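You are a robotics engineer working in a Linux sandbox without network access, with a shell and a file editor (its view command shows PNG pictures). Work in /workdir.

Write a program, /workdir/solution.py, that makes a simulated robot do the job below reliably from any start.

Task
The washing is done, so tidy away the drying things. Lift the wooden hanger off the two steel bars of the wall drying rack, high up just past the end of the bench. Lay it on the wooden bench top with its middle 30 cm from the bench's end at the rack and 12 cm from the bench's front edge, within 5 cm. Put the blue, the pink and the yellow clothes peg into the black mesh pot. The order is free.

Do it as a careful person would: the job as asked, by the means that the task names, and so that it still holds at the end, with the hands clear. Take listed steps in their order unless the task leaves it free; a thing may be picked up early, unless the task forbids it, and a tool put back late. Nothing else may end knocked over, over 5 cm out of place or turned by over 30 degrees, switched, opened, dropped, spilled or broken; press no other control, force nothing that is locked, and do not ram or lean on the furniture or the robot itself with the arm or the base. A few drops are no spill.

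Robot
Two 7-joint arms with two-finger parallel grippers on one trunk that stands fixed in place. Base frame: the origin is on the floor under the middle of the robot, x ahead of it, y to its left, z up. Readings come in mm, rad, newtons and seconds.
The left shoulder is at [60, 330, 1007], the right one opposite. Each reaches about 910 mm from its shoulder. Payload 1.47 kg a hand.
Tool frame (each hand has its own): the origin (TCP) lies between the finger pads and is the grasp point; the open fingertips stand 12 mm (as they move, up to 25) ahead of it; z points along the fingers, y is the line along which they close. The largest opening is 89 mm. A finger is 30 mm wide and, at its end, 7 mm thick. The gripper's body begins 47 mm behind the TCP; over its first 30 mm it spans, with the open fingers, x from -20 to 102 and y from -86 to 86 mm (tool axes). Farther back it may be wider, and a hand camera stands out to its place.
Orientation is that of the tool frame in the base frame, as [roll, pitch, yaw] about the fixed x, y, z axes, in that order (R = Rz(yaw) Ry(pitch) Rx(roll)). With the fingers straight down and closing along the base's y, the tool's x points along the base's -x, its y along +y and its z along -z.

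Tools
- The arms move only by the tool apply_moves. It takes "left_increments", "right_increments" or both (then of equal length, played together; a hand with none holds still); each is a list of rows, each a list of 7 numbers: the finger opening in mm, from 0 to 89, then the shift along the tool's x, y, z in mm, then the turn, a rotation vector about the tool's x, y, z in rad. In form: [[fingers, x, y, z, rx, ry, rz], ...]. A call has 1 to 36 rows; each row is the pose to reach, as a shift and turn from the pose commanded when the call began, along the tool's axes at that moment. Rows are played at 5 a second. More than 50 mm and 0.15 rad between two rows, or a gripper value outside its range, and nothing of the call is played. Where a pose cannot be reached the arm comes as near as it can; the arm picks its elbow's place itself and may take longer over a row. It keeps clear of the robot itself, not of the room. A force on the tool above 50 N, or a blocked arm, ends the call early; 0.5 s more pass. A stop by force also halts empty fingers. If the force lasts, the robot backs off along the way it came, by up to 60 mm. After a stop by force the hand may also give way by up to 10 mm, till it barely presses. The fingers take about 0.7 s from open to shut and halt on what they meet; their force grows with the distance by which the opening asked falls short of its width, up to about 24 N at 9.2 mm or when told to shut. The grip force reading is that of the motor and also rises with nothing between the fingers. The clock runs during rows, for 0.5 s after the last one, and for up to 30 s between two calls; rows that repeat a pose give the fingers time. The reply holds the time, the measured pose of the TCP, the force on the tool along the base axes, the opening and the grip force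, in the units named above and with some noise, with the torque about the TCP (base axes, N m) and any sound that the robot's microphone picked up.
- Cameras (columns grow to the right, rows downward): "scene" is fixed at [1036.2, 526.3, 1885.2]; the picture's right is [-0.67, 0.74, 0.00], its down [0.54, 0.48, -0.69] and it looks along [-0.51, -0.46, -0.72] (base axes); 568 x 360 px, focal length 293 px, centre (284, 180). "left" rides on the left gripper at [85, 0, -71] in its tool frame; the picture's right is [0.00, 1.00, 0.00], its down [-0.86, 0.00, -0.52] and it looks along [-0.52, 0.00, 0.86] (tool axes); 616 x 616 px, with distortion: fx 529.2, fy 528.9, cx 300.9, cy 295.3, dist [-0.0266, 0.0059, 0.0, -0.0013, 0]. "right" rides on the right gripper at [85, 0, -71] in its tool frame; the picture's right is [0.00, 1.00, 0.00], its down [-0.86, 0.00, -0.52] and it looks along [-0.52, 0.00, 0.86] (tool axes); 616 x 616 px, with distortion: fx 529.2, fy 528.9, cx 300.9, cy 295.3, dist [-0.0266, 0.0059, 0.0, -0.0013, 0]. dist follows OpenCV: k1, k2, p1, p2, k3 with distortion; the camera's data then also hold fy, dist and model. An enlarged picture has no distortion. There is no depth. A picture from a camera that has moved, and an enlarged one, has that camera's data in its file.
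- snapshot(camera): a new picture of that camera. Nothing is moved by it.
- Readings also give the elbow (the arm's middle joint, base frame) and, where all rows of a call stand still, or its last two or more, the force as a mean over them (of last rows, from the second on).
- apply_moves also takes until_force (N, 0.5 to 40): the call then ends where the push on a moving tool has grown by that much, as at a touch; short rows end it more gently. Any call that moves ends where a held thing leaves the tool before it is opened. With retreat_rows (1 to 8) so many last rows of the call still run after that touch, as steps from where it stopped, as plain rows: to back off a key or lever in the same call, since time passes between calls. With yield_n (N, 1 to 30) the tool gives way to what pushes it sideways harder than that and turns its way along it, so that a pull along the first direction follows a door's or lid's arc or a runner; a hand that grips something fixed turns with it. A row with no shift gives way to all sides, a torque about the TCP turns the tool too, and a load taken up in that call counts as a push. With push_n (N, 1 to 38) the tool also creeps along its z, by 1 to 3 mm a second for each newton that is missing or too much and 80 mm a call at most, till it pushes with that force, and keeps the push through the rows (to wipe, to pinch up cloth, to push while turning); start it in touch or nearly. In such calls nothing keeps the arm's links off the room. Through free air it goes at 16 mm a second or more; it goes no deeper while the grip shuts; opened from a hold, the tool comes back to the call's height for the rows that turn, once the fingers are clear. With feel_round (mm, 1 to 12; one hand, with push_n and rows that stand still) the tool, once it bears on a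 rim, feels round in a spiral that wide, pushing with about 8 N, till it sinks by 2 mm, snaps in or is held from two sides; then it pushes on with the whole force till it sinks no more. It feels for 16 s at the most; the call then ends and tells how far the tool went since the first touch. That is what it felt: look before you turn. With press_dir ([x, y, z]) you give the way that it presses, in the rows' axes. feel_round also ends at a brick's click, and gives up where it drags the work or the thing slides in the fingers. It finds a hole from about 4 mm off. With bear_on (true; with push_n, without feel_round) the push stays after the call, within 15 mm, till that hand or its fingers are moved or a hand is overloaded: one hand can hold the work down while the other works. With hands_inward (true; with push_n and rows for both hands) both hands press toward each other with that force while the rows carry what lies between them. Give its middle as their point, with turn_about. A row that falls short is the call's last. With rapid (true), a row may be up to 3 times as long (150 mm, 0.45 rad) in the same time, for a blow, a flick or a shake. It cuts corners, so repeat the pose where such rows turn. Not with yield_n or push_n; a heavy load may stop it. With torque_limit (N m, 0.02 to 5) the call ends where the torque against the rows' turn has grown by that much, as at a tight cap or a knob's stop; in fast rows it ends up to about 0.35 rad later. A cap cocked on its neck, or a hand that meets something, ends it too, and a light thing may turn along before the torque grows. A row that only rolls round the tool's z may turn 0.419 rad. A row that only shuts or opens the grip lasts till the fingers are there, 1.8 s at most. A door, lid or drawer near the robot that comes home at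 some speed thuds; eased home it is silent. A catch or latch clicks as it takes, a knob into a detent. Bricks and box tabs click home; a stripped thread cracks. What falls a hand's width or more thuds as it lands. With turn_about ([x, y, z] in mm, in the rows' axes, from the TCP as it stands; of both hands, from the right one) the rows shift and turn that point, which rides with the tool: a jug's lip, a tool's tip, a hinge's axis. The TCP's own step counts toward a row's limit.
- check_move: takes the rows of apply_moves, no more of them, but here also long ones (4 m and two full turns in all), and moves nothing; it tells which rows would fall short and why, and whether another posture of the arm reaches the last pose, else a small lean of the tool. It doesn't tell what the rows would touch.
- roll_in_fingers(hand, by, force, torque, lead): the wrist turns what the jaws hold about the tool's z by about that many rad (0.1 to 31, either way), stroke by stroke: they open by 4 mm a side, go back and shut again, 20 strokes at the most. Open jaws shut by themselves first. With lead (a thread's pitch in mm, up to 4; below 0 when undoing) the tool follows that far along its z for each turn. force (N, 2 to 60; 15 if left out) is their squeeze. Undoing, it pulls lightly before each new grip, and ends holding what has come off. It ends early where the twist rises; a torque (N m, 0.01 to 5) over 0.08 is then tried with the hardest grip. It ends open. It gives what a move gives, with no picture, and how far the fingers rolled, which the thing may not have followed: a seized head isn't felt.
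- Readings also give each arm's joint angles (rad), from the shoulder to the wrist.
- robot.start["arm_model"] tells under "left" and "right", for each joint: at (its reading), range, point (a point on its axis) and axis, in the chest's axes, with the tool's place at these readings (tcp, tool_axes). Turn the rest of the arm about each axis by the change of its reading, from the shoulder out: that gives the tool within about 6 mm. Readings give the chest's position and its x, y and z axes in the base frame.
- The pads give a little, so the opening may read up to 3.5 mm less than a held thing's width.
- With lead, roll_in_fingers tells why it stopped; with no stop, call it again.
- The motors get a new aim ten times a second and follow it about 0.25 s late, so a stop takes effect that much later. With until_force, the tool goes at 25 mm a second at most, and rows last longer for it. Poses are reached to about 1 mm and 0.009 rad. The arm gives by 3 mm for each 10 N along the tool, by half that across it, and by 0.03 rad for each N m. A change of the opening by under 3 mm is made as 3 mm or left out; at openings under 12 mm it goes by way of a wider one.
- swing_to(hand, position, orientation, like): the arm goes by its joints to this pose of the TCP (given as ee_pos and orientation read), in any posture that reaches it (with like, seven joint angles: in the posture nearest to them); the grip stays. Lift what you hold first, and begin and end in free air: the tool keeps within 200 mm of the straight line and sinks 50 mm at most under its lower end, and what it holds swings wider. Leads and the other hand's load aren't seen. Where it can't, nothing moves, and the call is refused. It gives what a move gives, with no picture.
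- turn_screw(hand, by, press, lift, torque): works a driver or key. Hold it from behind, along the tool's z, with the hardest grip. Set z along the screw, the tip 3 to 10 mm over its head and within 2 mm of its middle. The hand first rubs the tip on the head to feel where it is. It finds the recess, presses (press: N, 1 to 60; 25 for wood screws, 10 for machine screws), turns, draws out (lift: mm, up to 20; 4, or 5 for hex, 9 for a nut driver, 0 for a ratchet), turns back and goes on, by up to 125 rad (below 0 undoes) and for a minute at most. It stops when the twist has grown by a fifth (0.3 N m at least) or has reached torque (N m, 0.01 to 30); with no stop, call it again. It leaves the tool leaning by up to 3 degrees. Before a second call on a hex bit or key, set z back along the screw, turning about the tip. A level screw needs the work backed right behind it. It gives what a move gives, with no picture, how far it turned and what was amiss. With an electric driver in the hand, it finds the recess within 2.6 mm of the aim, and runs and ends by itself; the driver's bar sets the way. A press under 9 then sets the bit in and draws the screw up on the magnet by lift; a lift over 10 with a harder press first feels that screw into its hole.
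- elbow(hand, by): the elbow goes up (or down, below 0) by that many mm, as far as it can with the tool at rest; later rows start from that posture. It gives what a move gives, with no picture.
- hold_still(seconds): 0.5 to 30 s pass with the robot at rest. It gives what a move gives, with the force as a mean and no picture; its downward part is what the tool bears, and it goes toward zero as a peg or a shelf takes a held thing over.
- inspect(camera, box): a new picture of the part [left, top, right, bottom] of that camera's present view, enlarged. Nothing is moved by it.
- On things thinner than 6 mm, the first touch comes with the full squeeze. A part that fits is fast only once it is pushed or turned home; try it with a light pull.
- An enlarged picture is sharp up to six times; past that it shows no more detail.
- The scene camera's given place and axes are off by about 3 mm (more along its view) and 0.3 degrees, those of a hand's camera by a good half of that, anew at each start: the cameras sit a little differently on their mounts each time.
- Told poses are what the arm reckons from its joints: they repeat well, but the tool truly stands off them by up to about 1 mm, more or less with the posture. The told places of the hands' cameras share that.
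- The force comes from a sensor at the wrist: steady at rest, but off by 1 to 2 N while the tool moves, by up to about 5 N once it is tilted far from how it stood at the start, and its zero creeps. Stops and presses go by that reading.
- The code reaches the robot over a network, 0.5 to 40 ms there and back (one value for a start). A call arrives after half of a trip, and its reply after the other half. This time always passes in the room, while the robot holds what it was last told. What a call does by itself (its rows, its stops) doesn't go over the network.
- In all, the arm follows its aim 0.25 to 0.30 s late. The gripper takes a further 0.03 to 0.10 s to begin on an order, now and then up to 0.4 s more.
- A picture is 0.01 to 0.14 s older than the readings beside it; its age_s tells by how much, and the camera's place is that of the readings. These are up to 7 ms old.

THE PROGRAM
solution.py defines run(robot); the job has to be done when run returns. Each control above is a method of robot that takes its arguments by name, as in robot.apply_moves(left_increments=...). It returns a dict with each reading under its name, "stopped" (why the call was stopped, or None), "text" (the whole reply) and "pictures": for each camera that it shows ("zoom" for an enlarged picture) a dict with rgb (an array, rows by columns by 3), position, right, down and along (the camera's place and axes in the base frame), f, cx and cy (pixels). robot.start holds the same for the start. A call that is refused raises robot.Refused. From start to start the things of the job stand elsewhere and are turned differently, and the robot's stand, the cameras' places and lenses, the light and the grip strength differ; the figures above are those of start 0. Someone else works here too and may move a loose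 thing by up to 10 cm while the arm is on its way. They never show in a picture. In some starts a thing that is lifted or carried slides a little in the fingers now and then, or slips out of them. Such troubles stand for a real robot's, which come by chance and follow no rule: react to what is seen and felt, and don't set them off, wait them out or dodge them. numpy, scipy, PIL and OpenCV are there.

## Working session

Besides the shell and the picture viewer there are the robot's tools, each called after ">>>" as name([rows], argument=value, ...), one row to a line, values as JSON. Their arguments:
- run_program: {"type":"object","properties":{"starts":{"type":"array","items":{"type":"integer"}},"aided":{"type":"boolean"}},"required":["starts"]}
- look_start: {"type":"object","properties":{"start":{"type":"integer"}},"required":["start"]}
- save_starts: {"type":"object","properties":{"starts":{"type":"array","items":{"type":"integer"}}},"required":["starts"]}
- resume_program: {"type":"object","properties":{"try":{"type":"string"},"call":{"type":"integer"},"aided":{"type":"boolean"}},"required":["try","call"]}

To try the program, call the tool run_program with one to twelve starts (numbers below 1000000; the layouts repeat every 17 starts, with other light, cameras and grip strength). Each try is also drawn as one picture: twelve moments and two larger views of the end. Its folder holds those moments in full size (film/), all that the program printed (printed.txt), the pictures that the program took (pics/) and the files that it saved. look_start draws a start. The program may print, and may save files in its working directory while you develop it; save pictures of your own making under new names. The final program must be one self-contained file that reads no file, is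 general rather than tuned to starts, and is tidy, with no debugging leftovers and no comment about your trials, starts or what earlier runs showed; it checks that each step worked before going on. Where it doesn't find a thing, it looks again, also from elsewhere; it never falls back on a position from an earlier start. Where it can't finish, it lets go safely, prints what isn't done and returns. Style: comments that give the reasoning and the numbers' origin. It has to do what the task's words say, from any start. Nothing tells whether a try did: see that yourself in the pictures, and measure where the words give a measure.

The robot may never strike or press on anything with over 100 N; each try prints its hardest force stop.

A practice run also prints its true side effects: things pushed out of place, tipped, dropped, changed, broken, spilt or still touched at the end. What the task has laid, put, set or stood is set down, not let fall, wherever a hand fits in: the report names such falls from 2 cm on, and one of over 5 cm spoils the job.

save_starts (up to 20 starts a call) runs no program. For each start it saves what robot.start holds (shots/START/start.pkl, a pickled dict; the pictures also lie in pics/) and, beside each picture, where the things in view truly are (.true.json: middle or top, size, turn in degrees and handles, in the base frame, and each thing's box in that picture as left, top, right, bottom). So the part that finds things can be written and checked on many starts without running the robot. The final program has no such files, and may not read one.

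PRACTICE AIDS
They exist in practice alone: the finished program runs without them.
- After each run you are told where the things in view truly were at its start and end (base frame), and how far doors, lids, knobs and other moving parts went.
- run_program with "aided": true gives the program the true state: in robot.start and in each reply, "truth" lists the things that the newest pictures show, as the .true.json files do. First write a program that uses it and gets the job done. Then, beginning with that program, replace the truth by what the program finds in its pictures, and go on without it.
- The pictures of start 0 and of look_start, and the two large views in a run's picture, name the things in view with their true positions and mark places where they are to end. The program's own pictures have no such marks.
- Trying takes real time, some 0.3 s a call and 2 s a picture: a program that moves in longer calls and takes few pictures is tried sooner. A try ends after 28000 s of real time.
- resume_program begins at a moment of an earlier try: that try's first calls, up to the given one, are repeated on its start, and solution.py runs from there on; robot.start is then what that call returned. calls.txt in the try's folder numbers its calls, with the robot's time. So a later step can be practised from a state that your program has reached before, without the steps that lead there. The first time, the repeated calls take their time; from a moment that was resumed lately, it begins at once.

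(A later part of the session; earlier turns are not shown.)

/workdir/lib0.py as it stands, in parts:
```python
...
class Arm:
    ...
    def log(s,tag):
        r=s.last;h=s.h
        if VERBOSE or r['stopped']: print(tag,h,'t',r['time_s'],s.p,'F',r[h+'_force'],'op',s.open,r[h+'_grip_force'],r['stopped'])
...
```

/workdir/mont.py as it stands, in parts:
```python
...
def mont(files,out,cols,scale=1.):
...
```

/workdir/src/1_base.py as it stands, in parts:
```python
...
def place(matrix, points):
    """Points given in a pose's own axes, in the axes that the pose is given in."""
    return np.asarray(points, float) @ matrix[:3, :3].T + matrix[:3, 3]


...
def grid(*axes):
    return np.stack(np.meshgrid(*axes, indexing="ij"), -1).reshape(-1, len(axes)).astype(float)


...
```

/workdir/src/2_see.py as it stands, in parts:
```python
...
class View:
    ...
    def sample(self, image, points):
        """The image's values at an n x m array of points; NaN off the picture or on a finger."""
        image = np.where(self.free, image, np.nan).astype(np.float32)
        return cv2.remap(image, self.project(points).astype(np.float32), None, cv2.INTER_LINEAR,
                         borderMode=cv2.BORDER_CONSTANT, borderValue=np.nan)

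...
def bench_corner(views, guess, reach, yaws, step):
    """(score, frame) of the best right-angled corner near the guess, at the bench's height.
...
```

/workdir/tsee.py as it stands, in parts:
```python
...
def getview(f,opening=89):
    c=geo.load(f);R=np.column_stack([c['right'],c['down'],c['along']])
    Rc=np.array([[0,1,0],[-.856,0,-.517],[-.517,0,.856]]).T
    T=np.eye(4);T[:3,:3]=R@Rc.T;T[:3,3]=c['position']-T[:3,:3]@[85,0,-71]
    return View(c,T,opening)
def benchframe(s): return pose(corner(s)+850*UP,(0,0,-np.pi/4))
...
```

```bash
cd /workdir && cat src/2_see.py && cat tsee.py
```

```text
# ---------------------------------------------------------------- pictures

def ramp(value, low, high):
    return np.clip((value - low) / (high - low), 0, 1).astype(np.float32)


class View:
    """One picture of a hand camera, with colours made independent of light and exposure."""

    def __init__(self, picture, tool, opening):
        self.camera = picture
        self.position = np.array(picture["position"], float)
        self.axes = np.column_stack([picture["right"], picture["down"], picture["along"]])
        self.log = np.log(cv2.GaussianBlur(picture["rgb"].astype(np.float32), (0, 0), 0.8) + 8)

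        covered = np.zeros(self.log.shape[:2], np.uint8)
        for side in (-1, 1):
            outline = cv2.convexHull(self.project(place(tool, finger_corners(opening, side))).astype(np.int32))
            cv2.fillConvexPoly(covered, outline, 1)
        self.free = cv2.dilate(covered, np.ones((15, 15), np.uint8)) == 0

        # Bench, floor and wall fill the brighter part of any picture and are all beige. Red / green,
        # blue / green and brightness are taken as logarithms, relative to that beige.
        red, green, blue = np.moveaxis(self.log, 2, 0)
        beige = self.free & (green >= np.percentile(green[self.free], 40))
        self.redness, self.blueness, self.light = (
            value - np.median(value[beige]) for value in (red - green, blue - green, green))

    def project(self, points):
        local = (points - self.position) @ self.axes
        depth = np.maximum(local[..., 2], 1.0)
        x, y = np.clip(local[..., 0] / depth, -1.5, 1.5), np.clip(local[..., 1] / depth, -1.5, 1.5)
        k1, k2, p1, p2, k3 = self.camera.get("dist", (0, 0, 0, 0, 0))
        square = x * x + y * y
        scale = 1 + square * (k1 + square * (k2 + square * k3))
        x, y = (x * scale + 2 * p1 * x * y + p2 * (square + 2 * x * x),
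                y * scale + 2 * p2 * x * y + p1 * (square + 2 * y * y))
        focal = self.camera["f"]
        return np.stack([self.camera["cx"] + focal * x,
                         self.camera["cy"] + self.camera.get("fy", focal) * y], -1)

    def on_level(self, pixel, height):
        """Where a pixel's ray meets this height. Distortion, a few pixels, is left out."""
        ray = self.axes @ [pixel[0] - self.camera["cx"], pixel[1] - self.camera["cy"], self.camera["f"]]
        return self.position + ray * (height - self.position[2]) / min(ray[2], -1e-6)

    def sample(self, image, points):
        """The image's values at an n x m array of points; NaN off the picture or on a finger."""
        image = np.where(self.free, image, np.nan).astype(np.float32)
        return cv2.remap(image, self.project(points).astype(np.float32), None, cv2.INTER_LINEAR,
                         borderMode=cv2.BORDER_CONSTANT, borderValue=np.nan)

    def likeness(self, kind):
        """0 to 1 for each pixel. The ramps lie in the gaps between the things' measured
        (redness, blueness): wood from (-.15, .25) in glare to (.25, -.15) in shade, blue
        (-.6, .8), pink (.05, .42), yellow (-.1, -.75), grey and black (-.15, .4)."""
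        red, blue, light = self.redness, self.blueness, self.light
        if kind == "blue":
            return ramp(-red, 0.17, 0.35) * ramp(blue, 0.35, 0.55) * ramp(light + blue, -0.9, -0.5)
        if kind == "pink":
            return ramp(blue + 0.9 * red, 0.17, 0.32) * ramp(red, -0.25, -0.12) * ramp(light + 1.5 * red, -0.75, -0.45)
        if kind == "yellow":
            return ramp(-blue - red, 0.25, 0.5) * ramp(light, -1.3, -0.9)
        if kind == "pot":                       # dark and grey, whereas shade on wood stays warm
            return ramp(blue - light, 0.5, 1.1)
        # The hanger is dark red-brown; the towel beside it is as red, but lighter.
        return ramp(red + 0.5 * blue, 0.1, 0.25) * ramp(-light, 0.5, 0.85)


class Pattern:
    """Points on a thing and points just beside it, to be matched against a likeness image."""

    def __init__(self, inside, outside, needed):
        """A match with less than the `needed` share of the points in view is marked down."""
        self.points = np.vstack([inside, outside])
        self.count = len(inside)
        self.needed = needed

    def search(self, view, likeness, frame, shifts, yaws):
        """Best (score, pose) among these shifts and yaws in the frame's plane; 1 is perfect."""
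        best = (-1.0, frame)
        offsets = shifts @ frame[:3, :2].T
        for yaw in yaws:
            points = place(frame @ pose(turn=(0, 0, yaw)), self.points)
            values = view.sample(likeness, offsets[:, None] + points)
            seen, values = ~np.isnan(values), np.nan_to_num(values)
            on, off = (values[:, part].sum(1) / np.maximum(seen[:, part].sum(1), 1)
                       for part in (slice(self.count), slice(self.count, None)))
            scores = (on - off) * np.minimum(1, seen.mean(1) / self.needed) ** 2
            k = scores.argmax()
            if scores[k] > best[0]:
                best = (scores[k], frame @ pose((*shifts[k], 0), (0, 0, yaw)))
        return best

    def polish(self, view, likeness, frame, reach, degrees):
        """The same search nearby, in steps a sixth of the reach."""
        steps = span(reach, reach / 6)
        yaws = np.radians(span(degrees, degrees / 6)) if degrees else [0.0]
        return self.search(view, likeness, frame, grid(steps, steps), yaws)


def both_sides(points, axis):
    mirror = np.ones(3)
    mirror[axis] = -1
    return np.vstack([points, points * mirror])


def peg_line(xs, ys, zs):
    return both_sides(np.column_stack(np.broadcast_arrays(xs, ys, zs)), 1)


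# A peg is a V, 60 mm long, 8 mm wide at its jaws (x = -30) and 27 mm at its handles. Its origin is
# on the surface under its middle. After a fall it may lie on one arm, as a bar 10 mm wide.
PEG_X = np.linspace(-28, 28, 15)
PEG_EDGE = np.interp(PEG_X, (-30, 30), (4, 13.3))
PEG_FLAT = Pattern(
    np.vstack([peg_line(PEG_X, PEG_EDGE - 1.5, PEG_HEIGHT), peg_line([-9, -6, 6, 9, 12], [4, 4.5, 5.5, 6, 7], PEG_HEIGHT)]),
    np.vstack([peg_line(PEG_X, PEG_EDGE + 5, 6), peg_line([-34, -34, 34, 34, 20, 26], [1, 4, 10, 13, 1, 3], 7)]), 0.9)
PEG_ON_ARM = Pattern(
    peg_line(PEG_X, 2.5, 2 * PEG_EDGE),
    np.vstack([peg_line(PEG_X, 11, PEG_EDGE), peg_line([-35, -38, 36, 39], 2, [4, 4, 14, 14])]), 0.9)
PEG_HELD = Pattern(PEG_FLAT.points[:PEG_FLAT.count], PEG_FLAT.points[PEG_FLAT.count:], 0.5)

# The pot's mesh lets the bench shine through; its wire rim and its floor are solid black.
POT_RIM = circle(POT_RADIUS - 1.7, POT_HEIGHT - 1.5, 48)
POT_WHOLE = Pattern(np.vstack([POT_RIM, circle(20, 4, 8), circle(33, 4, 24)]),
                    np.vstack([circle(POT_RADIUS + 5, POT_HEIGHT, 48), circle(POT_RADIUS + 6, 0, 24)]), 0.75)
POT_MOUTH = Pattern(POT_RIM, np.vstack([circle(POT_RADIUS + 1.7, POT_HEIGHT - 1.5, 48),
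                                        circle(POT_RADIUS - 5.5, POT_HEIGHT - 1.5, 24)]), 0.5)


def bow_edge(corners, outward, xs):
    """Points on an edge of the bow, with the directions that lead out of the wood."""
    ys, ahead, behind = (np.interp(xs + step, corners[:, 0], corners[:, 1]) for step in (0, 2, -2))
    normals = outward * np.column_stack([behind - ahead, np.full(len(xs), 4.0), np.zeros(len(xs))])
    return (both_sides(np.column_stack([xs, ys, np.zeros(len(xs))]), 0),
            both_sides(normals / np.linalg.norm(normals, axis=1, keepdims=True), 0))


def bar_edge(outward):
    points = grid(span(150, 20), [TROUSER_BAR_Y + outward * TROUSER_BAR_RADIUS], [0])
    return points, np.tile([0.0, outward, 0.0], (len(points), 1))


HANGER_EDGE, HANGER_NORMAL = (np.vstack(part) for part in zip(
    bow_edge(BOW_OUTER, 1, np.arange(8, 168, 8.0)), bow_edge(BOW_INNER, -1, np.arange(4, 150, 8.0)),
    bar_edge(1), bar_edge(-1)))
ON_BOW = HANGER_EDGE[:, 1] > TROUSER_BAR_Y + 10
HANGER = Pattern((HANGER_EDGE - 9 * HANGER_NORMAL)[ON_BOW][::2], (HANGER_EDGE + 11 * HANGER_NORMAL)[ON_BOW][::2], 0.6)
HANGER_POINTS = np.vstack([HANGER_EDGE, circle(23, 0, 12) + (0, 70, 0),       # with hook and tips
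                           both_sides(np.array([(176, -60, 0), (167, -78, 0), (TROUSER_BAR_END, -92, 0)]), 0)])


def bench_corner(views, guess, reach, yaws, step):
    """(score, frame) of the best right-angled corner near the guess, at the bench's height.

    The pictures are laid on that height. An edge counts only where each picture that shows the
    spot has it, which rules out lines on the floor; summing along 250 mm of each edge brings out
    the front edge, whose contrast with the floor is slight."""
    ticks = np.arange(-reach, reach + 250 + step, step)
    length, count = int(250 / step), int(2 * reach / step)
    sheet = grid(ticks, ticks, [0]).reshape(len(ticks), len(ticks), 3)
    best = (-1.0, guess)
    for yaw in yaws:
        frame = guess @ pose(turn=(0, 0, yaw))
        laid = [np.dstack([view.sample(view.log[..., channel], place(frame, sheet)) for channel in range(3)])
                for view in views]
        strengths = []
        for axis in (0, 1):
            jumps = [np.linalg.norm(np.gradient(cv2.blur(image, (5, 1) if axis == 0 else (1, 5)), axis=axis), axis=2)
                     for image in laid]
            jump = np.nan_to_num(np.fmin.reduce(jumps))
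            total = np.cumsum(jump / (jump + 0.04), axis=1 - axis)     # 0.04: twice the wood's grain
            ahead = total[:count, length:length + count] if axis == 0 else total[length:length + count, :count]
            strengths.append((ahead - total[:count, :count]) / length)
        scores = np.sqrt(np.maximum(strengths[0] * strengths[1], 0))
        i, j = np.unravel_index(scores.argmax(), scores.shape)
        if scores[i, j] > best[0]:
            best = (scores[i, j], frame @ pose((ticks[i], ticks[j], 0)))
    return best


def find_bench(views, guess):
    """The bench frame, if its corner lies within 200 mm and 24 degrees of the guess; else None."""
    frame = bench_corner(views, guess, 200, np.radians(span(24, 1.0)), 3.0)[1]
    score, frame = bench_corner(views, frame, 12, np.radians(span(1.5, 0.25)), 1.5)
    return frame if score > 0.4 else None


def find_pot(view, frame, xs, ys):
    """(score, pose) of the pot, looked for at these shifts from a frame on the bench top."""
    likeness = view.likeness("pot")
    blurred = cv2.GaussianBlur(likeness, (0, 0), 1.5)
    found = POT_WHOLE.search(view, blurred, frame, grid(xs, ys), [0.0])[1]
    score, found = POT_WHOLE.polish(view, likeness, found, 4, 0)
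    return score, POT_MOUTH.polish(view, likeness, found, 3, 0)[1]


def find_peg(view, colour, height, possible):
    """(score, pose) of the best peg of this colour on the bench, where possible(point) allows."""
    likeness = view.likeness(colour)
    patches = cv2.morphologyEx(((likeness > 0.5) & view.free).astype(np.uint8), cv2.MORPH_CLOSE,
                               np.ones((9, 9), np.uint8))
    _, _, stats, centres = cv2.connectedComponentsWithStats(patches)
    order = [k for k in 1 + np.argsort(-stats[1:, cv2.CC_STAT_AREA]) if stats[k, cv2.CC_STAT_AREA] >= 40]
    spots = [spot for spot in (view.on_level(centres[k], height + PEG_HEIGHT) for k in order) if possible(spot)]
    best = (0.0, None)
    for spot, (pattern, weight) in itertools.product(spots[:4], ((PEG_FLAT, 1.0), (PEG_ON_ARM, 0.7))):
        found = pattern.search(view, likeness, pose((*spot[:2], height)), grid(span(16, 2), span(16, 2)),
                               np.radians(np.arange(0, 360, 10)))[1]
        score, found = pattern.polish(view, cv2.GaussianBlur(likeness, (0, 0), 1.2), found, 3, 6)
        if weight * score > best[0]:            # a bar also fits one arm of a V, so it counts less
            best = (weight * score, found)
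    return best


def fit_hanger(views, guess, stiffness, reaches):
    """(share of the visible outline that fits, pose): the outline drawn onto the pictures' edges.

    Edges are looked for within each of the `reaches` in turn. `stiffness` holds the pose to the
    guess: six weights, per mm and per degree, in the hanger's axes."""
    likenesses = [view.likeness("hanger") for view in views]
    change, share = np.zeros(6), 0.0

    def moved(change):
        return guess @ pose(change[:3], np.radians(change[3:]))

    def against_outline(change, eyes, rays, index):
        """How far outside the outline each ray passes. The bow's rounded flank, seen aslant, shows
        beyond its middle plane as an edge 2 mm off that plane would."""
        back = inverse(moved(change))
        eyes, rays = place(back, eyes), rays @ back[:3, :3].T
        slopes = rays / rays[:, 2:]
        normals = HANGER_NORMAL[index]
        outside = ((eyes - slopes * eyes[:, 2:] - HANGER_EDGE[index]) * normals).sum(1)
        return outside - 2.0 * np.abs((slopes * normals).sum(1))

    for reach in reaches:
        offsets = span(reach + 2, 0.5)
        lines = place(moved(change), HANGER_EDGE[:, None] + offsets[:, None] * HANGER_NORMAL[:, None])
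        eyes, rays, index, visible = [], [], [], 0
        for view, likeness in zip(views, likenesses):
            values = view.sample(likeness, lines)
            seen = ~np.isnan(values).any(1)
            values = cv2.blur(np.nan_to_num(values), (3, 1))
            fall = values[:, :-4] - values[:, 4:]                    # from wood to not wood within 2 mm
            at = (fall * (1 - 0.4 * np.abs(offsets[2:-2]) / reach)).argmax(1)
            good = np.flatnonzero(seen & (fall[np.arange(len(at)), at] > 0.4))
            eyes.append(np.tile(view.position, (len(good), 1)))
            rays.append(lines[good, at[good] + 2] - view.position)
            index.append(good)
            visible += seen.sum()
        found = np.vstack(eyes), np.vstack(rays), np.concatenate(index)
        if len(found[2]) < 15:
            return 0.0, guess
        change = least_squares(lambda c: np.r_[against_outline(c, *found), c * stiffness], change,
                               loss="soft_l1", f_scale=max(0.7, reach / 8)).x
        share = (np.abs(against_outline(change, *found)) < 2).sum() / visible
    return share, moved(change)


def find_hanger(view, frame, xs, ys, yaws, stiffness):
    """(share that fits, pose) of the hanger, looked for in and then near the frame's plane."""
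    likeness = cv2.GaussianBlur(view.likeness("hanger"), (0, 0), 4)
    score, found = HANGER.search(view, likeness, frame, grid(xs, ys), np.radians(yaws))
    if score < 0.35:
        return 0.0, found
    return fit_hanger([view], HANGER.polish(view, likeness, found, 9, 6)[1], stiffness, (16, 12, 8, 4, 3))


import glob,sys,time,json
exec(open('src/1_base.py').read()+open('src/2_see.py').read())
import geo
from cstat import truth,corner
def getview(f,opening=89):
    c=geo.load(f);R=np.column_stack([c['right'],c['down'],c['along']])
    Rc=np.array([[0,1,0],[-.856,0,-.517],[-.517,0,.856]]).T
    T=np.eye(4);T[:3,:3]=R@Rc.T;T[:3,3]=c['position']-T[:3,:3]@[85,0,-71]
    return View(c,T,opening)
def benchframe(s): return pose(corner(s)+850*UP,(0,0,-np.pi/4))
if __name__=='__main__':
  for d in sorted(glob.glob('runs/007_*'))[:int(sys.argv[1])]:
    s=int(d.split('start')[1]);fs=sorted(glob.glob(d+'/pics/*left.png'))[1:];V=[getview(f,89 if i<3 else 50) for i,f in enumerate(fs)];T=truth(s);Bt=benchframe(s)
    t0=time.time();g=pose((270,0,850),(0,0,-np.pi/4))
    s1,f1=bench_corner(V[:2],g,200,np.radians(span(24,1.)),3.);s2,f2=bench_corner(V[:2],f1,12,np.radians(span(1.5,.25)),1.5)
    e=inverse(Bt)@f2;out=f'{s:2d} bench {s1:.2f} {s2:.2f} {e[:2,3].round(1)} {np.degrees(heading(e)):.2f} t{time.time()-t0:.1f}'
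    pot=np.array([t for t in T if t['name']=='pen pot'][0]['centre']);t0=time.time()
    for v in V[:3]:
        sc,f=find_pot(v,Bt,np.arange(20,330,4.),np.arange(20,800,4.));out+=f' | pot {sc:.2f} {np.linalg.norm(f[:2,3]-pot[:2]):.1f}'
    print(out,f't{time.time()-t0:.1f}');t0=time.time()
    def poss(p):
        q=place(inverse(Bt),p);return -25<q[0]<320 and -25<q[1]<800
    for col in COLOURS:
        out='    '+col[:4]
        for v in V:
            sc,f=find_peg(v,col,850,poss)
            if f is None: out+=' | -';continue
            t=min([t for t in T if t['name']=='clothes peg'],key=lambda t:np.linalg.norm(f[:2,3]-t['centre'][:2]))
            e=inverse(pose(t['centre'],(0,0,np.radians(t['yaw']))))@f
            out+=f' | {sc:.2f} {e[0,3]:.0f},{e[1,3]:.0f},{np.degrees(heading(e)):.0f}'
        print(out)
```

```bash
cd /workdir && cat lib0.py && cat route.py
```

```text
import numpy as np, pickle, time
from scipy.spatial.transform import Rotation as Rot
def unit(v): v=np.asarray(v,float); return v/np.linalg.norm(v)
def rv(v): return Rot.from_rotvec(v).as_matrix()
A=unit([1,1,0]);D=unit([1,-1,0]);Z=np.array([0,0,1.])
def tool(z,x):
    z=unit(z);x=np.asarray(x,float);x=unit(x-z*(x@z));return np.column_stack([x,np.cross(z,x),z])
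def tilted(az,tilt):
    h=np.array([np.cos(np.radians(az)),np.sin(np.radians(az)),0]);t=np.radians(tilt)
    return tool(h*np.sin(t)-Z*np.cos(t),h*np.cos(t)+Z*np.sin(t))
class Kin:
    def __init__(s,start,hand):
        m=start['arm_model'][hand];c=np.array(start['chest position']);s.q0=np.array(m['at']);s.rng=np.array(m['range'])
        s.p=np.array(m['point'])+c;s.ax=np.array([unit(a) for a in m['axis']]);s.tcp=np.array(m['tcp'])+c;s.R=np.array(m['tool_axes']).T
    def fk(s,q):
        R=np.eye(3);t=np.zeros(3);P=[];X=[]
        Rs=Rot.from_rotvec(s.ax*(q-s.q0)[:,None]).as_matrix()
        for i in range(7):
            P.append(R@s.p[i]+t);X.append(R@s.ax[i])
            t=t+R@(s.p[i]-Rs[i]@s.p[i]);R=R@Rs[i]
        return R@s.tcp+t,R@s.R,np.array(P),np.array(X)
    def ik(s,p,R,q,n=100):
        q=np.array(q,float)
        for _ in range(n):
            t,Q,P,X=s.fk(q)
            e=np.r_[(p-t)/300,Rot.from_matrix(R@Q.T).as_rotvec()]
            if np.abs(e).max()<1e-3: return q
            J=np.vstack([np.cross(X,t-P).T/300,X.T])
            dq=J.T@np.linalg.solve(J@J.T+1e-3*np.eye(6),e)
            q=np.clip(q+dq*min(1,.3/np.abs(dq).max()),s.rng[:,0]+.03,s.rng[:,1]-.03)
        return None
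class Arm:
    def __init__(s,robot,hand):
        s.r=robot;s.h=hand;s.kin=Kin(robot.start,hand);s.take(robot.start);s.g=89. if s.open>85 else 0.
    def take(s,r):
        h=s.h;s.last=r;s.p=np.array(r[h+'_ee_pos'],float);s.R=Rot.from_euler('xyz',r[h+'_orientation']).as_matrix();s.q=np.array(r[h+'_joint angles']);s.open=r[h+'_opening']
    def log(s,tag):
        r=s.last;h=s.h
        if VERBOSE or r['stopped']: print(tag,h,'t',r['time_s'],s.p,'F',r[h+'_force'],'op',s.open,r[h+'_grip_force'],r['stopped'])
    def move(s,p=None,R=None,g=None,step=30,rot=.1,hold=0,**kw):
        p=s.p if p is None else np.array(p,float);R=s.R if R is None else R
        if g is not None:s.g=float(g)
        for _ in range(5):
            d=s.R.T@(p-s.p);w=Rot.from_matrix(s.R.T@R).as_rotvec()
            n=int(max(1,np.ceil(np.linalg.norm(d)/step),np.ceil(np.linalg.norm(w)/rot)))
            rows=[[s.g,*(d*k/n),*(w*k/n)] for k in range(1,n+1)];rows+=[rows[-1]]*hold
            qp=s.q
            for row in rows[:36]:
                if qp is not None: qp=s.kin.ik(s.p+s.R@row[1:4],s.R@rv(row[4:]),qp)
            s.take(s.r.apply_moves(**{s.h+'_increments':[[float(x) for x in r] for r in rows[:36]]},**kw));s.log('move')

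            if len(rows)<=36 or s.last['stopped']:break
        return s.last
    def swing(s,p,R,like=None):
        kw={} if like is None else {'like':[float(x) for x in like]}
        s.take(s.r.swing_to(hand=s.h,position=[float(x) for x in p],orientation=[float(x) for x in Rot.from_matrix(R).as_euler('xyz')],**kw));s.log('swing')
def proj(p,P):
    d=np.array(P,float)-p['position'];z=d@p['along']
    return p['cx']+p['f']*(d@p['right'])/z,p['cy']+p['f']*(d@p['down'])/z
def zoom(robot,P,w,camname='scene',pic=None):
    pic=pic or robot.start['pictures'][camname];u,v=proj(pic,P);H,W=pic['rgb'].shape[:2];h=w*H/W
    u=np.clip(u,w,W-w);v=np.clip(v,h,H-h)
    return robot.inspect(camera=camname,box=[int(u-w),int(v-h),int(u+w),int(v+h)])['pictures']['zoom']
def B(a,d,z,C=(269,0)): return np.array([C[0],C[1],0.])+a*A+d*D+z*Z
def Rz(a): return rv([0,0,a])
DOWN=np.diag([1.,-1,-1])
def topolar(S,p,R):
    v=p-S;az=np.arctan2(v[1],v[0]);Q=Rz(-az)@R;z=Q[:,2];ax=np.cross(-Z,z);s=np.linalg.norm(ax)
    t=ax*(np.arctan2(s,-z[2])/s if s>1e-9 else 1);M=rv(-t)@Q
    return np.array([az,np.hypot(*v[:2]),p[2],t[0],t[1],np.arctan2(M[1,0],M[0,0])])
def frompolar(S,c):
    return np.array([S[0]+c[1]*np.cos(c[0]),S[1]+c[1]*np.sin(c[0]),c[2]]),Rz(c[0])@rv([c[3],c[4],0])@Rz(c[5])@DOWN
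def arc(s,p,R,g=None,step=35,rot=.12,**kw):
    S=s.kin.p[0];c0=topolar(S,s.p,s.R);c1=topolar(S,np.array(p,float),R)
    sg=1 if s.h=='left' else -1
    if abs(c0[5])>2.5: c0[5]=c0[5]%(2*np.pi) if sg*s.q[6]>0 else -((-c0[5])%(2*np.pi))
    P=[frompolar(S,c0+(c1-c0)*u) for u in np.linspace(0,1,21)]
    n=int(np.ceil(20*max(max(np.linalg.norm(a[0]-b[0])/step,Rot.from_matrix(a[1].T@b[1]).magnitude()/rot) for a,b in zip(P,P[1:]))))
    P=[frompolar(S,c0+(c1-c0)*u) for u in np.linspace(0,1,n+1)[1:]]
    if g is not None:s.g=float(g)
    while P:
        rows=[[s.g,*(s.R.T@(p-s.p)),*Rot.from_matrix(s.R.T@R).as_rotvec()] for p,R in P[:36]]
        qp=s.q
        for p,R in P[:36]:
            if qp is not None: qp=s.kin.ik(p,R,qp)
        P=P[36:]
        s.take(s.r.apply_moves(**{s.h+'_increments':[[float(x) for x in r] for r in rows]},**kw));s.log('arc')
        if s.last['stopped']:break
Arm.arc=arc
from lib0 import *
from geo import ad
s=pickle.load(open('shots/0/start.pkl','rb'))
k=Kin(s,'right')
def segd(P,a,b):
    t=np.clip((P-a)@(b-a)/((b-a)@(b-a)),0,1);return np.linalg.norm(P-a-t[:,None]*(b-a),axis=1)
def body(q):
    t,R,P,X=k.fk(q);out=[]
    fore=P[4]+X[4]*((P[3]-P[4])@X[4])
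    def line(a,b,r,n=6): out.extend([*(a+(b-a)*u),r] for u in np.linspace(0,1,n))
    line(P[1],P[2],60);line(P[3]-X[3]*50,P[3]+X[3]*50,55,3);line(P[3],fore,55,2);line(fore,P[4],50,8);line(P[4]-X[5]*50,P[4]+X[5]*50,50,3);line(P[4],P[6]-R[:,2]*97,50,2);line(P[6]-R[:,2]*97,t-R[:,2]*90,50)
    return np.array(out)
def clear(q,C):
    b=body(q);segs=[(B(-61,209,1436,C),B(-737,209,1436,C)),(B(-61,471,1436,C),B(-737,471,1436,C)),(B(-72,170,1420,C),B(-72,760,1420,C))]
    d=np.min([segd(b[:,:3],*x)-b[:,3]-8 for x in segs],axis=0);return d.min().round(),d.argmin()
def slerp(p0,R0,p1,R1,n=10):
    w=Rot.from_matrix(R0.T@R1).as_rotvec();return [(p0+(p1-p0)*u,R0@rv(w*u)) for u in np.linspace(0,1,n+1)[1:]]
if __name__=='__main__':
  for C in [(269,0),(305,35),(234,-36),(269,-71)]:
    print(C,'start',clear(k.q0,C))
    for tilt in (45,55):
      q=np.array([-0.57,-0.66,0.3,1.41,0.11,1.53,0.14])
      for name,p,R in [('look',B(-150,80,1540,C),tilted(-40,80)),('look2',B(-160,170,1530,C),tilted(-30,65)),('pre',B(-160,295,1460,C)-60*tilted(-20,tilt)[:,2],tilted(-20,tilt)),('grasp',B(-160,295,1460,C),tilted(-20,tilt)),('lift',B(-160,295,1505,C),tilted(-20,tilt))]:
        q1=k.ik(p,R,q)
        if q1 is None: print('  ',tilt,name,None);continue
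        q=q1;P=k.fk(q)[2];print('  ',tilt,name,q.round(2),clear(q,C),np.linalg.norm(P[4]-P[1]).round(),P[3].round(),P[4].round())
```

```bash
cd /workdir && cat geo.py cstat.py mont.py && cat exp2.py exp3.py exp4.py exp5.py && ls runs/007_start1/pics runs/004_start0/pics runs/006_start0/pics && cat shots/0/pics/000_scene.true.json | head -c 2500; nproc; python3 -c "import cv2,scipy,numpy;print(cv2.__version__,scipy.__version__,numpy.__version__)"
```

```text
import numpy as np, json, cv2
def cam(path):
    c=json.load(open(path)); 
    for k in ('position','right','down','along'): c[k]=np.array(c[k],float)
    return c
def ray(c,u,v):
    x=(u-c['cx'])/c['f']; y=(v-c['cy'])/c.get('fy',c['f'])
    if 'dist' in c:
        x,y=cv2.undistortPoints(np.array([[[x,y]]],float),np.eye(3),np.array(c['dist'],float))[0,0]
    d=c['along']+x*c['right']+y*c['down']; return d/np.linalg.norm(d)
def tri(obs):
    A=np.zeros((3,3));b=np.zeros(3)
    for c,u,v in obs:
        d=ray(c,u,v);M=np.eye(3)-np.outer(d,d);A+=M;b+=M@c['position']
    P=np.linalg.solve(A,b)
    e=[np.linalg.norm(np.cross(P-c['position'],ray(c,u,v))) for c,u,v in obs]
    return P,max(e)
def onz(c,u,v,z):
    d=ray(c,u,v);return c['position']+d*(z-c['position'][2])/d[2]
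A=np.array([1,1,0])/2**.5;D=np.array([1,-1,0])/2**.5
def ad(P,C=(269,0)):
    q=np.array(P,float)-[C[0],C[1],0];return np.array([q@A,q@D,q[2]]).round(1)
def project(c,P):
    d=np.asarray(P,float)-c['position'];z=d@c['along'];x=d@c['right']/z;y=d@c['down']/z
    if 'dist' in c:
        k1,k2,p1,p2,k3=c['dist'];r=x*x+y*y;k=1+r*(k1+r*(k2+r*k3))
        x,y=x*k+2*p1*x*y+p2*(r+2*x*x),y*k+p1*(r+2*y*y)+2*p2*x*y
    return c['cx']+c['f']*x,c['cy']+c.get('fy',c['f'])*y
def load(path):
    c=cam(path.replace('.png','.json'));c['rgb']=cv2.imread(path)[:,:,::-1].copy();return c
def rect(c,o,ex,ey,xs,ys):
    P=o+xs[None,:,None]*ex+ys[:,None,None]*ey;u,v=project(c,P)
    return cv2.remap(c['rgb'],u.astype('f4'),v.astype('f4'),cv2.INTER_LINEAR)
from geo import *
import glob
Z=np.array([0,0,1.])
def truth(s): return json.load(open(f'shots/{s%17}/pics/000_scene.true.json'))['things']
def corner(s):
    b=[x for x in truth(s) if 'bench' in x['name']][0]['top'];return np.array([b[0]-307,b[1]-131,0.])
if __name__=='__main__':
  S=np.full((900,900,3),255,np.uint8)
  def plot(uv,col):
    for u,v in uv:
        x,y=int(450+u*450),int(550-v*250)
        if 0<=x<900 and 0<=y<900:S[y,x]=col
  rng=np.random.default_rng(0)
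  for f in sorted(glob.glob('runs/007_*/pics/*left.png')):
    s=int(f.split('start')[1].split('/')[0]);c=load(f);T=truth(s);C=corner(s)
    im=np.log(cv2.GaussianBlur(c['rgb'].astype('f4'),(0,0),.8)+8);uv=np.dstack([im[...,0]-im[...,1],im[...,2]-im[...,1]])
    P=C+np.c_[rng.uniform(10,650,3000)]*A+np.c_[rng.uniform(10,290,3000)]*D+850*Z
    for t in T:
        if t['name'] in('clothes peg','pen pot'): P=P[np.linalg.norm(P[:,:2]-t['centre'][:2],axis=1)>(45 if 'peg' in t['name'] else 110)]
    def samp(P):
        u,v=project(c,P);ok=(u>0)&(u<615)&(v>0)&(v<340 if '000' not in f else v<380);return uv[v[ok].round().astype(int),u[ok].round().astype(int)]
    w=samp(P)
    if len(w)<20: continue
    ref=np.median(w,0);plot(w-ref,(90,90,90))
    for t in T:
        if t['name']!='clothes peg':continue
        y=np.radians(t['yaw']);ex=np.array([np.cos(y),np.sin(y),0]);ey=np.cross(Z,ex)
        P=np.array([np.array([*t['centre'][:2],859.5])+x*ex+sg*np.interp(x,[-30,0,30],[2.5,5.5,12])*ey for x in np.r_[-20:-4:1.,5:22:1.] for sg in(1,-1)])
        q=samp(P)-ref
        if len(q)<10: continue
        m=np.median(q,0);plot(q,(255,0,0) if m[0]<-.35 else (0,170,200) if m[1]<0 else (200,0,255))
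  for k in np.arange(-1,1.01,.2): cv2.putText(S,'%.1f'%k,(int(440+k*450),895),0,.4,0)
  for k in np.arange(-1.2,2.2,.2): cv2.putText(S,'%.1f'%k,(2,int(554-k*250)),0,.4,0)
  cv2.imwrite('pics/m.png',S)
import cv2,sys,numpy as np
def mont(files,out,cols,scale=1.):
    ims=[cv2.imread(f) if isinstance(f,str) else f for f in files]
    ims=[cv2.resize(i,None,fx=scale,fy=scale,interpolation=cv2.INTER_AREA if scale<1 else cv2.INTER_CUBIC) for i in ims]
    h=max(i.shape[0] for i in ims);w=max(i.shape[1] for i in ims)
    rows=-(-len(ims)//cols);M=np.zeros((rows*h,cols*w,3),np.uint8)
    for k,i in enumerate(ims):
        y,x=k//cols*h,k%cols*w;M[y:y+i.shape[0],x:x+i.shape[1]]=i
        if isinstance(files[k],str):
            t=files[k].replace('runs/','').replace('/pics','').replace('.png','')[-28:]
            cv2.putText(M,t,(x+3,y+12),0,.4,(0,0,0),3);cv2.putText(M,t,(x+3,y+12),0,.4,(255,255,255),1)
    cv2.imwrite(out,M)
if __name__=='__main__': mont(sys.argv[3:],'/workdir/pics/m.png',int(sys.argv[1]),float(sys.argv[2]))
def run(robot):
    L=Arm(robot,'left');R=Arm(robot,'right')
    L.arc([300,600,1200],tilted(50,0))
    S=R.kin.p[0]
    R.move(R.p-50*Z)
    R.arc(*frompolar(S,[1.0,400,1080,0,0,0]))
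    R.arc(*frompolar(S,[1.0,330,1400,0,-.8,0]))
    p,Q=B(-160,190,1540),tilted(-25,60)
    c=topolar(S,p,Q);print(c)
    c1=c.copy();c1[0]=1.0
    q=R.kin.ik(p,Q,np.array([-0.57,-0.66,0.3,1.41,0.11,1.53,0.14]));q[0]+=1.0-c[0]
    print(q)
    R.swing(*frompolar(S,c1),like=q)
    robot.snapshot(camera='scene')
    R.arc(p,Q)
    robot.snapshot(camera='right')
    robot.snapshot(camera='scene')
    R.arc(B(-160,240,1540),tilted(-25,60))
    robot.snapshot(camera='right')
    R.arc(B(-160,280,1530),tilted(-25,55))
    robot.snapshot(camera='right')
    R.arc(B(-100,240,1530),tilted(-25,60))
    robot.snapshot(camera='right')
    R.arc(B(-180,255,1500),tilted(-20,45))
    robot.snapshot(camera='right')
    zoom(robot,B(-160,290,1460),50)
def run(robot):
    L=Arm(robot,'left');R=Arm(robot,'right')
    T=robot.start['truth'];pegs=[t for t in T if t['name']=='clothes peg'];pot=np.array([t for t in T if t['name']=='pen pot'][0]['centre'])
    for k,t in enumerate(pegs):
        c=np.array(t['centre']);yaw=t['yaw'];rad=np.degrees(np.arctan2(c[1]-330,c[0]-60))
        if np.cos(np.radians(yaw-rad))<0: yaw+=180
        tilt=40 if k==2 else 0
        Q=tilted(yaw,tilt);h=np.array([np.cos(np.radians(yaw)),np.sin(np.radians(yaw)),0])
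        if k<2: p=np.r_[c[:2],850+2+25]
        else: p=np.r_[c[:2],852]-h*15-Q@[-15,0,25]
        L.arc(p+150*Z,Q,g=50);robot.snapshot(camera='left')
        L.move(p+40*Z);robot.snapshot(camera='left')
        L.move(p,until_force=6)
        L.move(g=0,hold=3)
        L.move(p+170*Z);robot.snapshot(camera='left')
        zoom(robot,L.p,48)
        L.arc([pot[0],pot[1],1050],tilted(0,0));robot.snapshot(camera='left')
        w=L.open
        if k==0:
            L.move([pot[0],pot[1],1000])
        else:
            L.move([pot[0],pot[1],990]);robot.snapshot(camera='left')
            L.move([pot[0],pot[1],900],until_force=2)
            L.move(L.p+4*Z)
        zoom(robot,L.p,48)
        L.move(g=w+8,hold=2)
        L.move([pot[0],pot[1],1050]);print([(t['name'],t.get('centre'),t.get('foot_top_z'),t.get('tilt')) for t in robot.snapshot(camera='left')['truth'] if 'pe' in t['name']])
    L.arc([300,600,1200],tilted(50,0))
    S=R.kin.p[0]
    R.move(R.p-50*Z)
    R.arc(*frompolar(S,[1.0,400,1080,0,0,0]))
    R.arc(*frompolar(S,[1.0,330,1400,0,-.8,0]))
    p,Q=B(-160,190,1540),tilted(-25,60)
    c=topolar(S,p,Q);c1=c.copy();c1[0]=1.0
    q=R.kin.ik(p,Q,np.array([-0.57,-0.66,0.3,1.41,0.11,1.53,0.14]));q[0]+=1.0-c[0]
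    R.swing(*frompolar(S,c1),like=q)
    R.arc(p,Q)
    t=np.radians(9.7);ey=A*np.cos(t)-Z*np.sin(t);H=np.column_stack([D,ey,np.cross(D,ey)]);o=np.array([397,-345,1444.])
    G=tilted(25,45);g=np.array([-45,-4.5,-9.5])-G@[-15,0,24.5]
    R.arc(o+H@g+35*Z,H@G,g=56);robot.snapshot(camera='right')
    R.move(o+H@g,until_force=4)
    R.move(g=0,hold=4);robot.snapshot(camera='right');print(R.last['right_moment'])
    zoom(robot,R.p,48)
    R.move(R.p+45*Z,step=10,hold=2);print(R.last['right_moment'])
    print([t for t in robot.snapshot(camera='right')['truth'] if 'hanger' in t['name']])
    zoom(robot,R.p,60)
    c=topolar(S,R.p,R.R);print(c);c[0]=1.15
    R.arc(*frompolar(S,c),step=20,rot=.07)
    robot.snapshot(camera='scene')
    H1=Rz(np.radians(35));o1=B(290,125,855.5)
    R.arc(o1+H1@g+150*Z,H1@G,step=25,rot=.07)
    print([t for t in robot.snapshot(camera='right')['truth'] if 'hanger' in t['name']],o1)
    R.move(o1+H1@g+25*Z)
    R.move(o1+H1@g-5*Z,until_force=4);print((o1+H1@g))
    zoom(robot,R.p,70)
    R.move(g=50,hold=2)
    R.move(R.p+150*Z);robot.snapshot(camera='right')
def run(robot):
    R=Arm(robot,'right')
    def hang():
        t=[t for t in robot.snapshot(camera='right')['truth'] if 'hanger' in t['name']][0];print('   H',t['centre'],t['yaw'],t['tilt'],t['foot_top_z']);return t
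    t=np.radians(9.7);ey=A*np.cos(t)-Z*np.sin(t);H=np.column_stack([D,ey,np.cross(D,ey)]);o=np.array([397,-345,1444.])
    for x,y,az,tilt,depth in [(-45,-4.5,25,47,20),(-45,-4.5,25,47,15),(-60,-11.5,27,47,15),(-60,-11.5,27,47,10),(-45,-4.5,25,47,12),(-45,-4.5,25,47,9.5)]:
        print('----',x,y,az,tilt,depth)
        G=tilted(az,tilt);g=np.array([x,y,-depth])-G@[-15,0,24.5]
        R.move(o+H@g+30*Z,H@G,g=50)
        R.move(o+H@g,until_force=4)
        R.move(g=0,hold=4);print('   M',R.last['right_moment'])
        R.move(R.p+25*Z,step=5,hold=3);print('   M',R.last['right_moment'])
        hang()
        if R.open>5:
            R.take(robot.hold_still(seconds=5));R.log('still');hang()
        R.move(o+H@g,step=5)
        R.move(g=50,hold=2)
        R.move(o+H@g+30*Z)
        o=np.array(hang()['centre'])
def camover(P):
    Q=tilted(-45,31.2);return P-Q@[85,0,-71],Q
def run(robot):
    L=Arm(robot,'left')
    for a in (40,250,480):
        L.arc(*camover(B(a,70,1380)));robot.snapshot(camera='left')
    T=robot.start['truth'];pegs=[t for t in T if t['name']=='clothes peg']
    for t in pegs:
        c=np.array(t['centre']);rad=np.degrees(np.arctan2(c[1]-330,c[0]-60))
        Q=tilted(rad,20);L.arc(c-Q[:,2]*170,Q,g=50);robot.snapshot(camera='left')
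runs/004_start0/pics:
000_left.json
000_left.png
000_right.json
000_right.png
000_scene.json
000_scene.png
008_scene.json
008_scene.png
010_right.json
010_right.png
011_scene.json
011_scene.png
013_right.json
013_right.png
015_right.json
015_right.png
017_right.json
017_right.png
019_right.json
019_right.png
020_zoom.json
020_zoom.png

runs/006_start0/pics:
081_right.json
081_right.png
086_right.json
086_right.png
092_right.json
092_right.png
095_right.json
095_right.png
099_right.json
099_right.png
105_right.json
105_right.png
108_right.json
108_right.png
112_right.json
112_right.png
118_right.json
118_right.png
121_right.json
121_right.png
125_right.json
125_right.png
131_right.json
131_right.png
134_right.json
134_right.png
138_right.json
138_right.png
144_right.json
144_right.png
146_right.json
146_right.png
151_right.json
151_right.png

runs/007_start1/pics:
000_left.json
000_left.png
000_right.json
000_right.png
000_scene.json
000_scene.png
003_left.json
003_left.png
005_left.json
005_left.png
007_left.json
007_left.png
010_left.json
010_left.png
012_left.json
012_left.png
014_left.json
014_left.png
{"time_s": 0.0, "things": [{"name": "clothes peg", "centre": [563.0, 161.0, 855.0], "size": [60.0, 28.0, 11.0], "yaw": -148.0, "tilt": 0, "foot_top_z": [850.0, 861.0], "box": [293, 244, 300, 260]}, {"name": "pen pot", "centre": [663.0, 332.0, 899.0], "size": [80.0, 80.0, 98.0], "yaw": 151.0, "tilt": 0, "foot_top_z": [850.0, 948.0], "box": [302, 277, 328, 313]}, {"name": "clothes peg", "centre": [593.0, 233.0, 855.0], "size": [60.0, 28.0, 11.0], "yaw": -39.0, "tilt": 0, "foot_top_z": [850.0, 861.0], "box": [296, 266, 312, 274]}, {"name": "clothes peg", "centre": [540.0, 65.0, 855.0], "size": [60.0, 28.0, 11.0], "yaw": -41.0, "tilt": 0, "foot_top_z": [850.0, 861.0], "box":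 [274, 232, 288, 239]}, {"name": "wooden hanger", "centre": [397.0, -345.0, 1444.0], "size": [351.0, 186.0, 11.0], "yaw": -45.0, "tilt": 10, "foot_top_z": [1423.0, 1465.0], "box": [175, 37, 271, 69]}, {"name": "folding bench right end", "top": [576.0, 131.0, 850.0], "size": [560.0, 200.0], "yaw": -135.0}, {"name": "press heat dial", "centre": [638.0, -239.0, 920.0], "handles": [[638.0, -239.0, 926.0]], "moves": "turns", "axis": [0.0, 0.0, -1.0], "pivot": [638.0, -239.0, 910.0], "now": 0.0, "shut_open": [0.0, 210.0], "box": [210, 196, 217, 204]}, {"name": "press plug", "centre": [822.0, -511.0, 1000.0], "size": [26.0, 36.0, 45.0], "yaw": -135.0, "tilt": 90, "foot_top_z": [982.0, 1018.0], "box": [132, 175, 141, 186]}, {"name": "press cord", "centre": [795.0, -481.0, 883.0], "corners": [[818.0, -505.0, 900.0], [788.0, -442.0, 880.0], [749.0, -452.0, 853.0], [818.0, -505.0, 914.0]], "top_z": 970.0}]}2
4.12.0 1.16.1 2.3.5
```

View /workdir/start0/pics/000_scene.png

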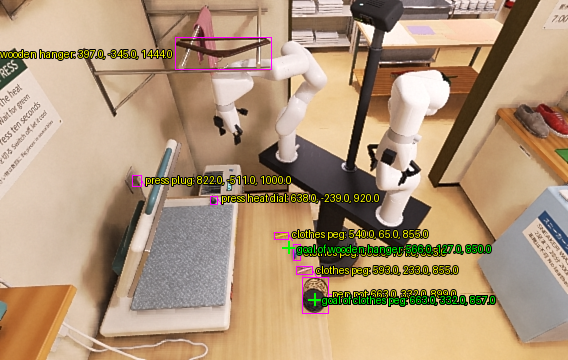

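```bash
cd /workdir && python3 mont.py 3 0.6 runs/007_start1/pics/00{3,5,7}_left.png runs/007_start16/pics/00{3,5,7}_left.png
cat > dbg.py <<'E'
from tsee import *
d='runs/007_start1';fs=sorted(glob.glob(d+'/pics/*left.png'))[1:];V=[getview(f) for f in fs[:2]]
B=benchframe(1);step=3.;reach=200
ticks=np.arange(-reach,reach+250+step,step);sheet=grid(ticks,ticks,[0]).reshape(len(ticks),len(ticks),3)
laid=[np.dstack([v.sample(v.log[...,c],place(B,sheet)) for c in range(3)]) for v in V]
print([np.isnan(l).mean() for l in laid],[np.isnan(cv2.blur(l,(5,1))).mean() for l in laid])
E
python3 dbg.py
```

```text
[np.float64(0.3939062368487501), np.float64(0.310495749516034)] [np.float64(0.4052899587576803), np.float64(0.3257511993939904)]
```

View /workdir/pics/m.png

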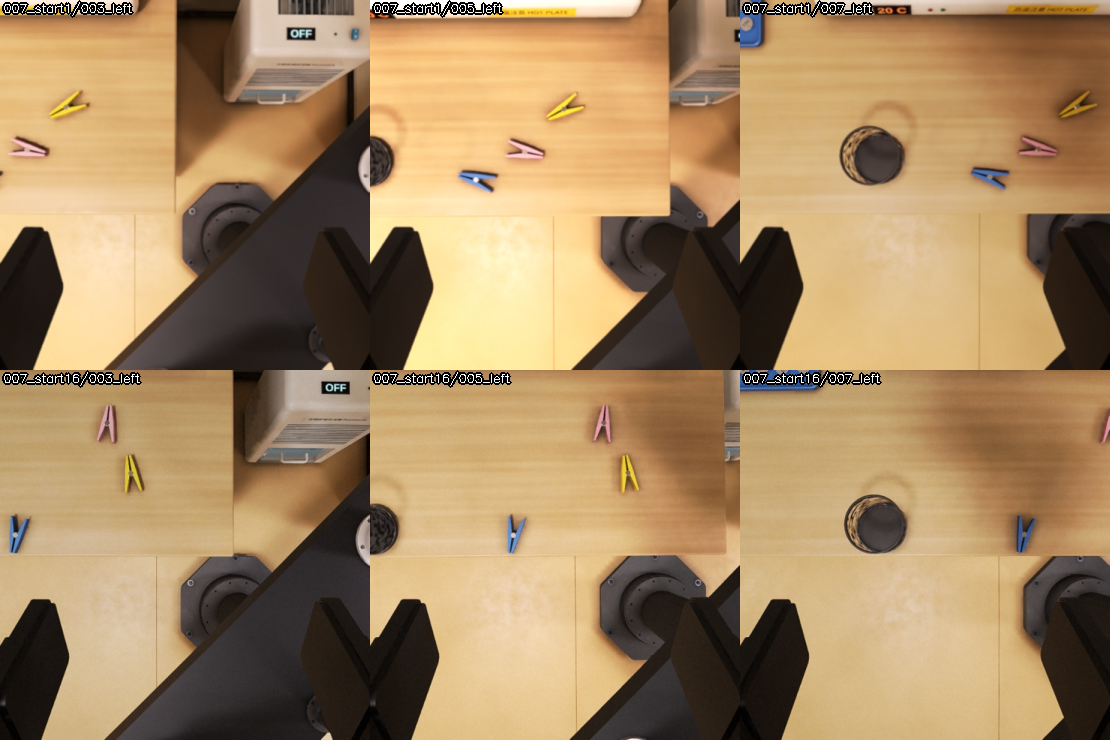

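```bash
cd /workdir && cat >> dbg.py <<'E'
ims=[np.nan_to_num(np.exp(l)-8).clip(0,255).astype('u1')[...,::-1] for l in laid]
for axis in (0,1):
    jumps=[np.linalg.norm(np.gradient(cv2.blur(image,(5,1) if axis==0 else (1,5)),axis=axis),axis=2) for image in laid]
    jump=np.nan_to_num(np.fmin.reduce(jumps));j=jump/(jump+.04);ims.append(np.dstack([(j*255).astype('u1')]*3))
from mont import mont
mont(ims,'pics/m.png',4,1.3)
print(bench_corner(V,B,200,[0.],3.))
print(B)
E
python3 dbg.py
```

```text
[np.float64(0.3939062368487501), np.float64(0.310495749516034)] [np.float64(0.4052899587576803), np.float64(0.3257511993939904)]
(np.float32(0.14714772), array([[ 7.07106781e-01,  7.07106781e-01,  0.00000000e+00,
         6.45836944e+01],
       [-7.07106781e-01,  7.07106781e-01,  0.00000000e+00,
         7.74264069e+01],
       [ 0.00000000e+00,  0.00000000e+00,  1.00000000e+00,
         8.50000000e+02],
       [ 0.00000000e+00,  0.00000000e+00,  0.00000000e+00,
         1.00000000e+00]]))
[[ 7.07106781e-01  7.07106781e-01  0.00000000e+00  3.05000000e+02]
 [-7.07106781e-01  7.07106781e-01  0.00000000e+00  3.50000000e+01]
 [ 0.00000000e+00  0.00000000e+00  1.00000000e+00  8.50000000e+02]
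 [ 0.00000000e+00  0.00000000e+00  0.00000000e+00  1.00000000e+00]]
```

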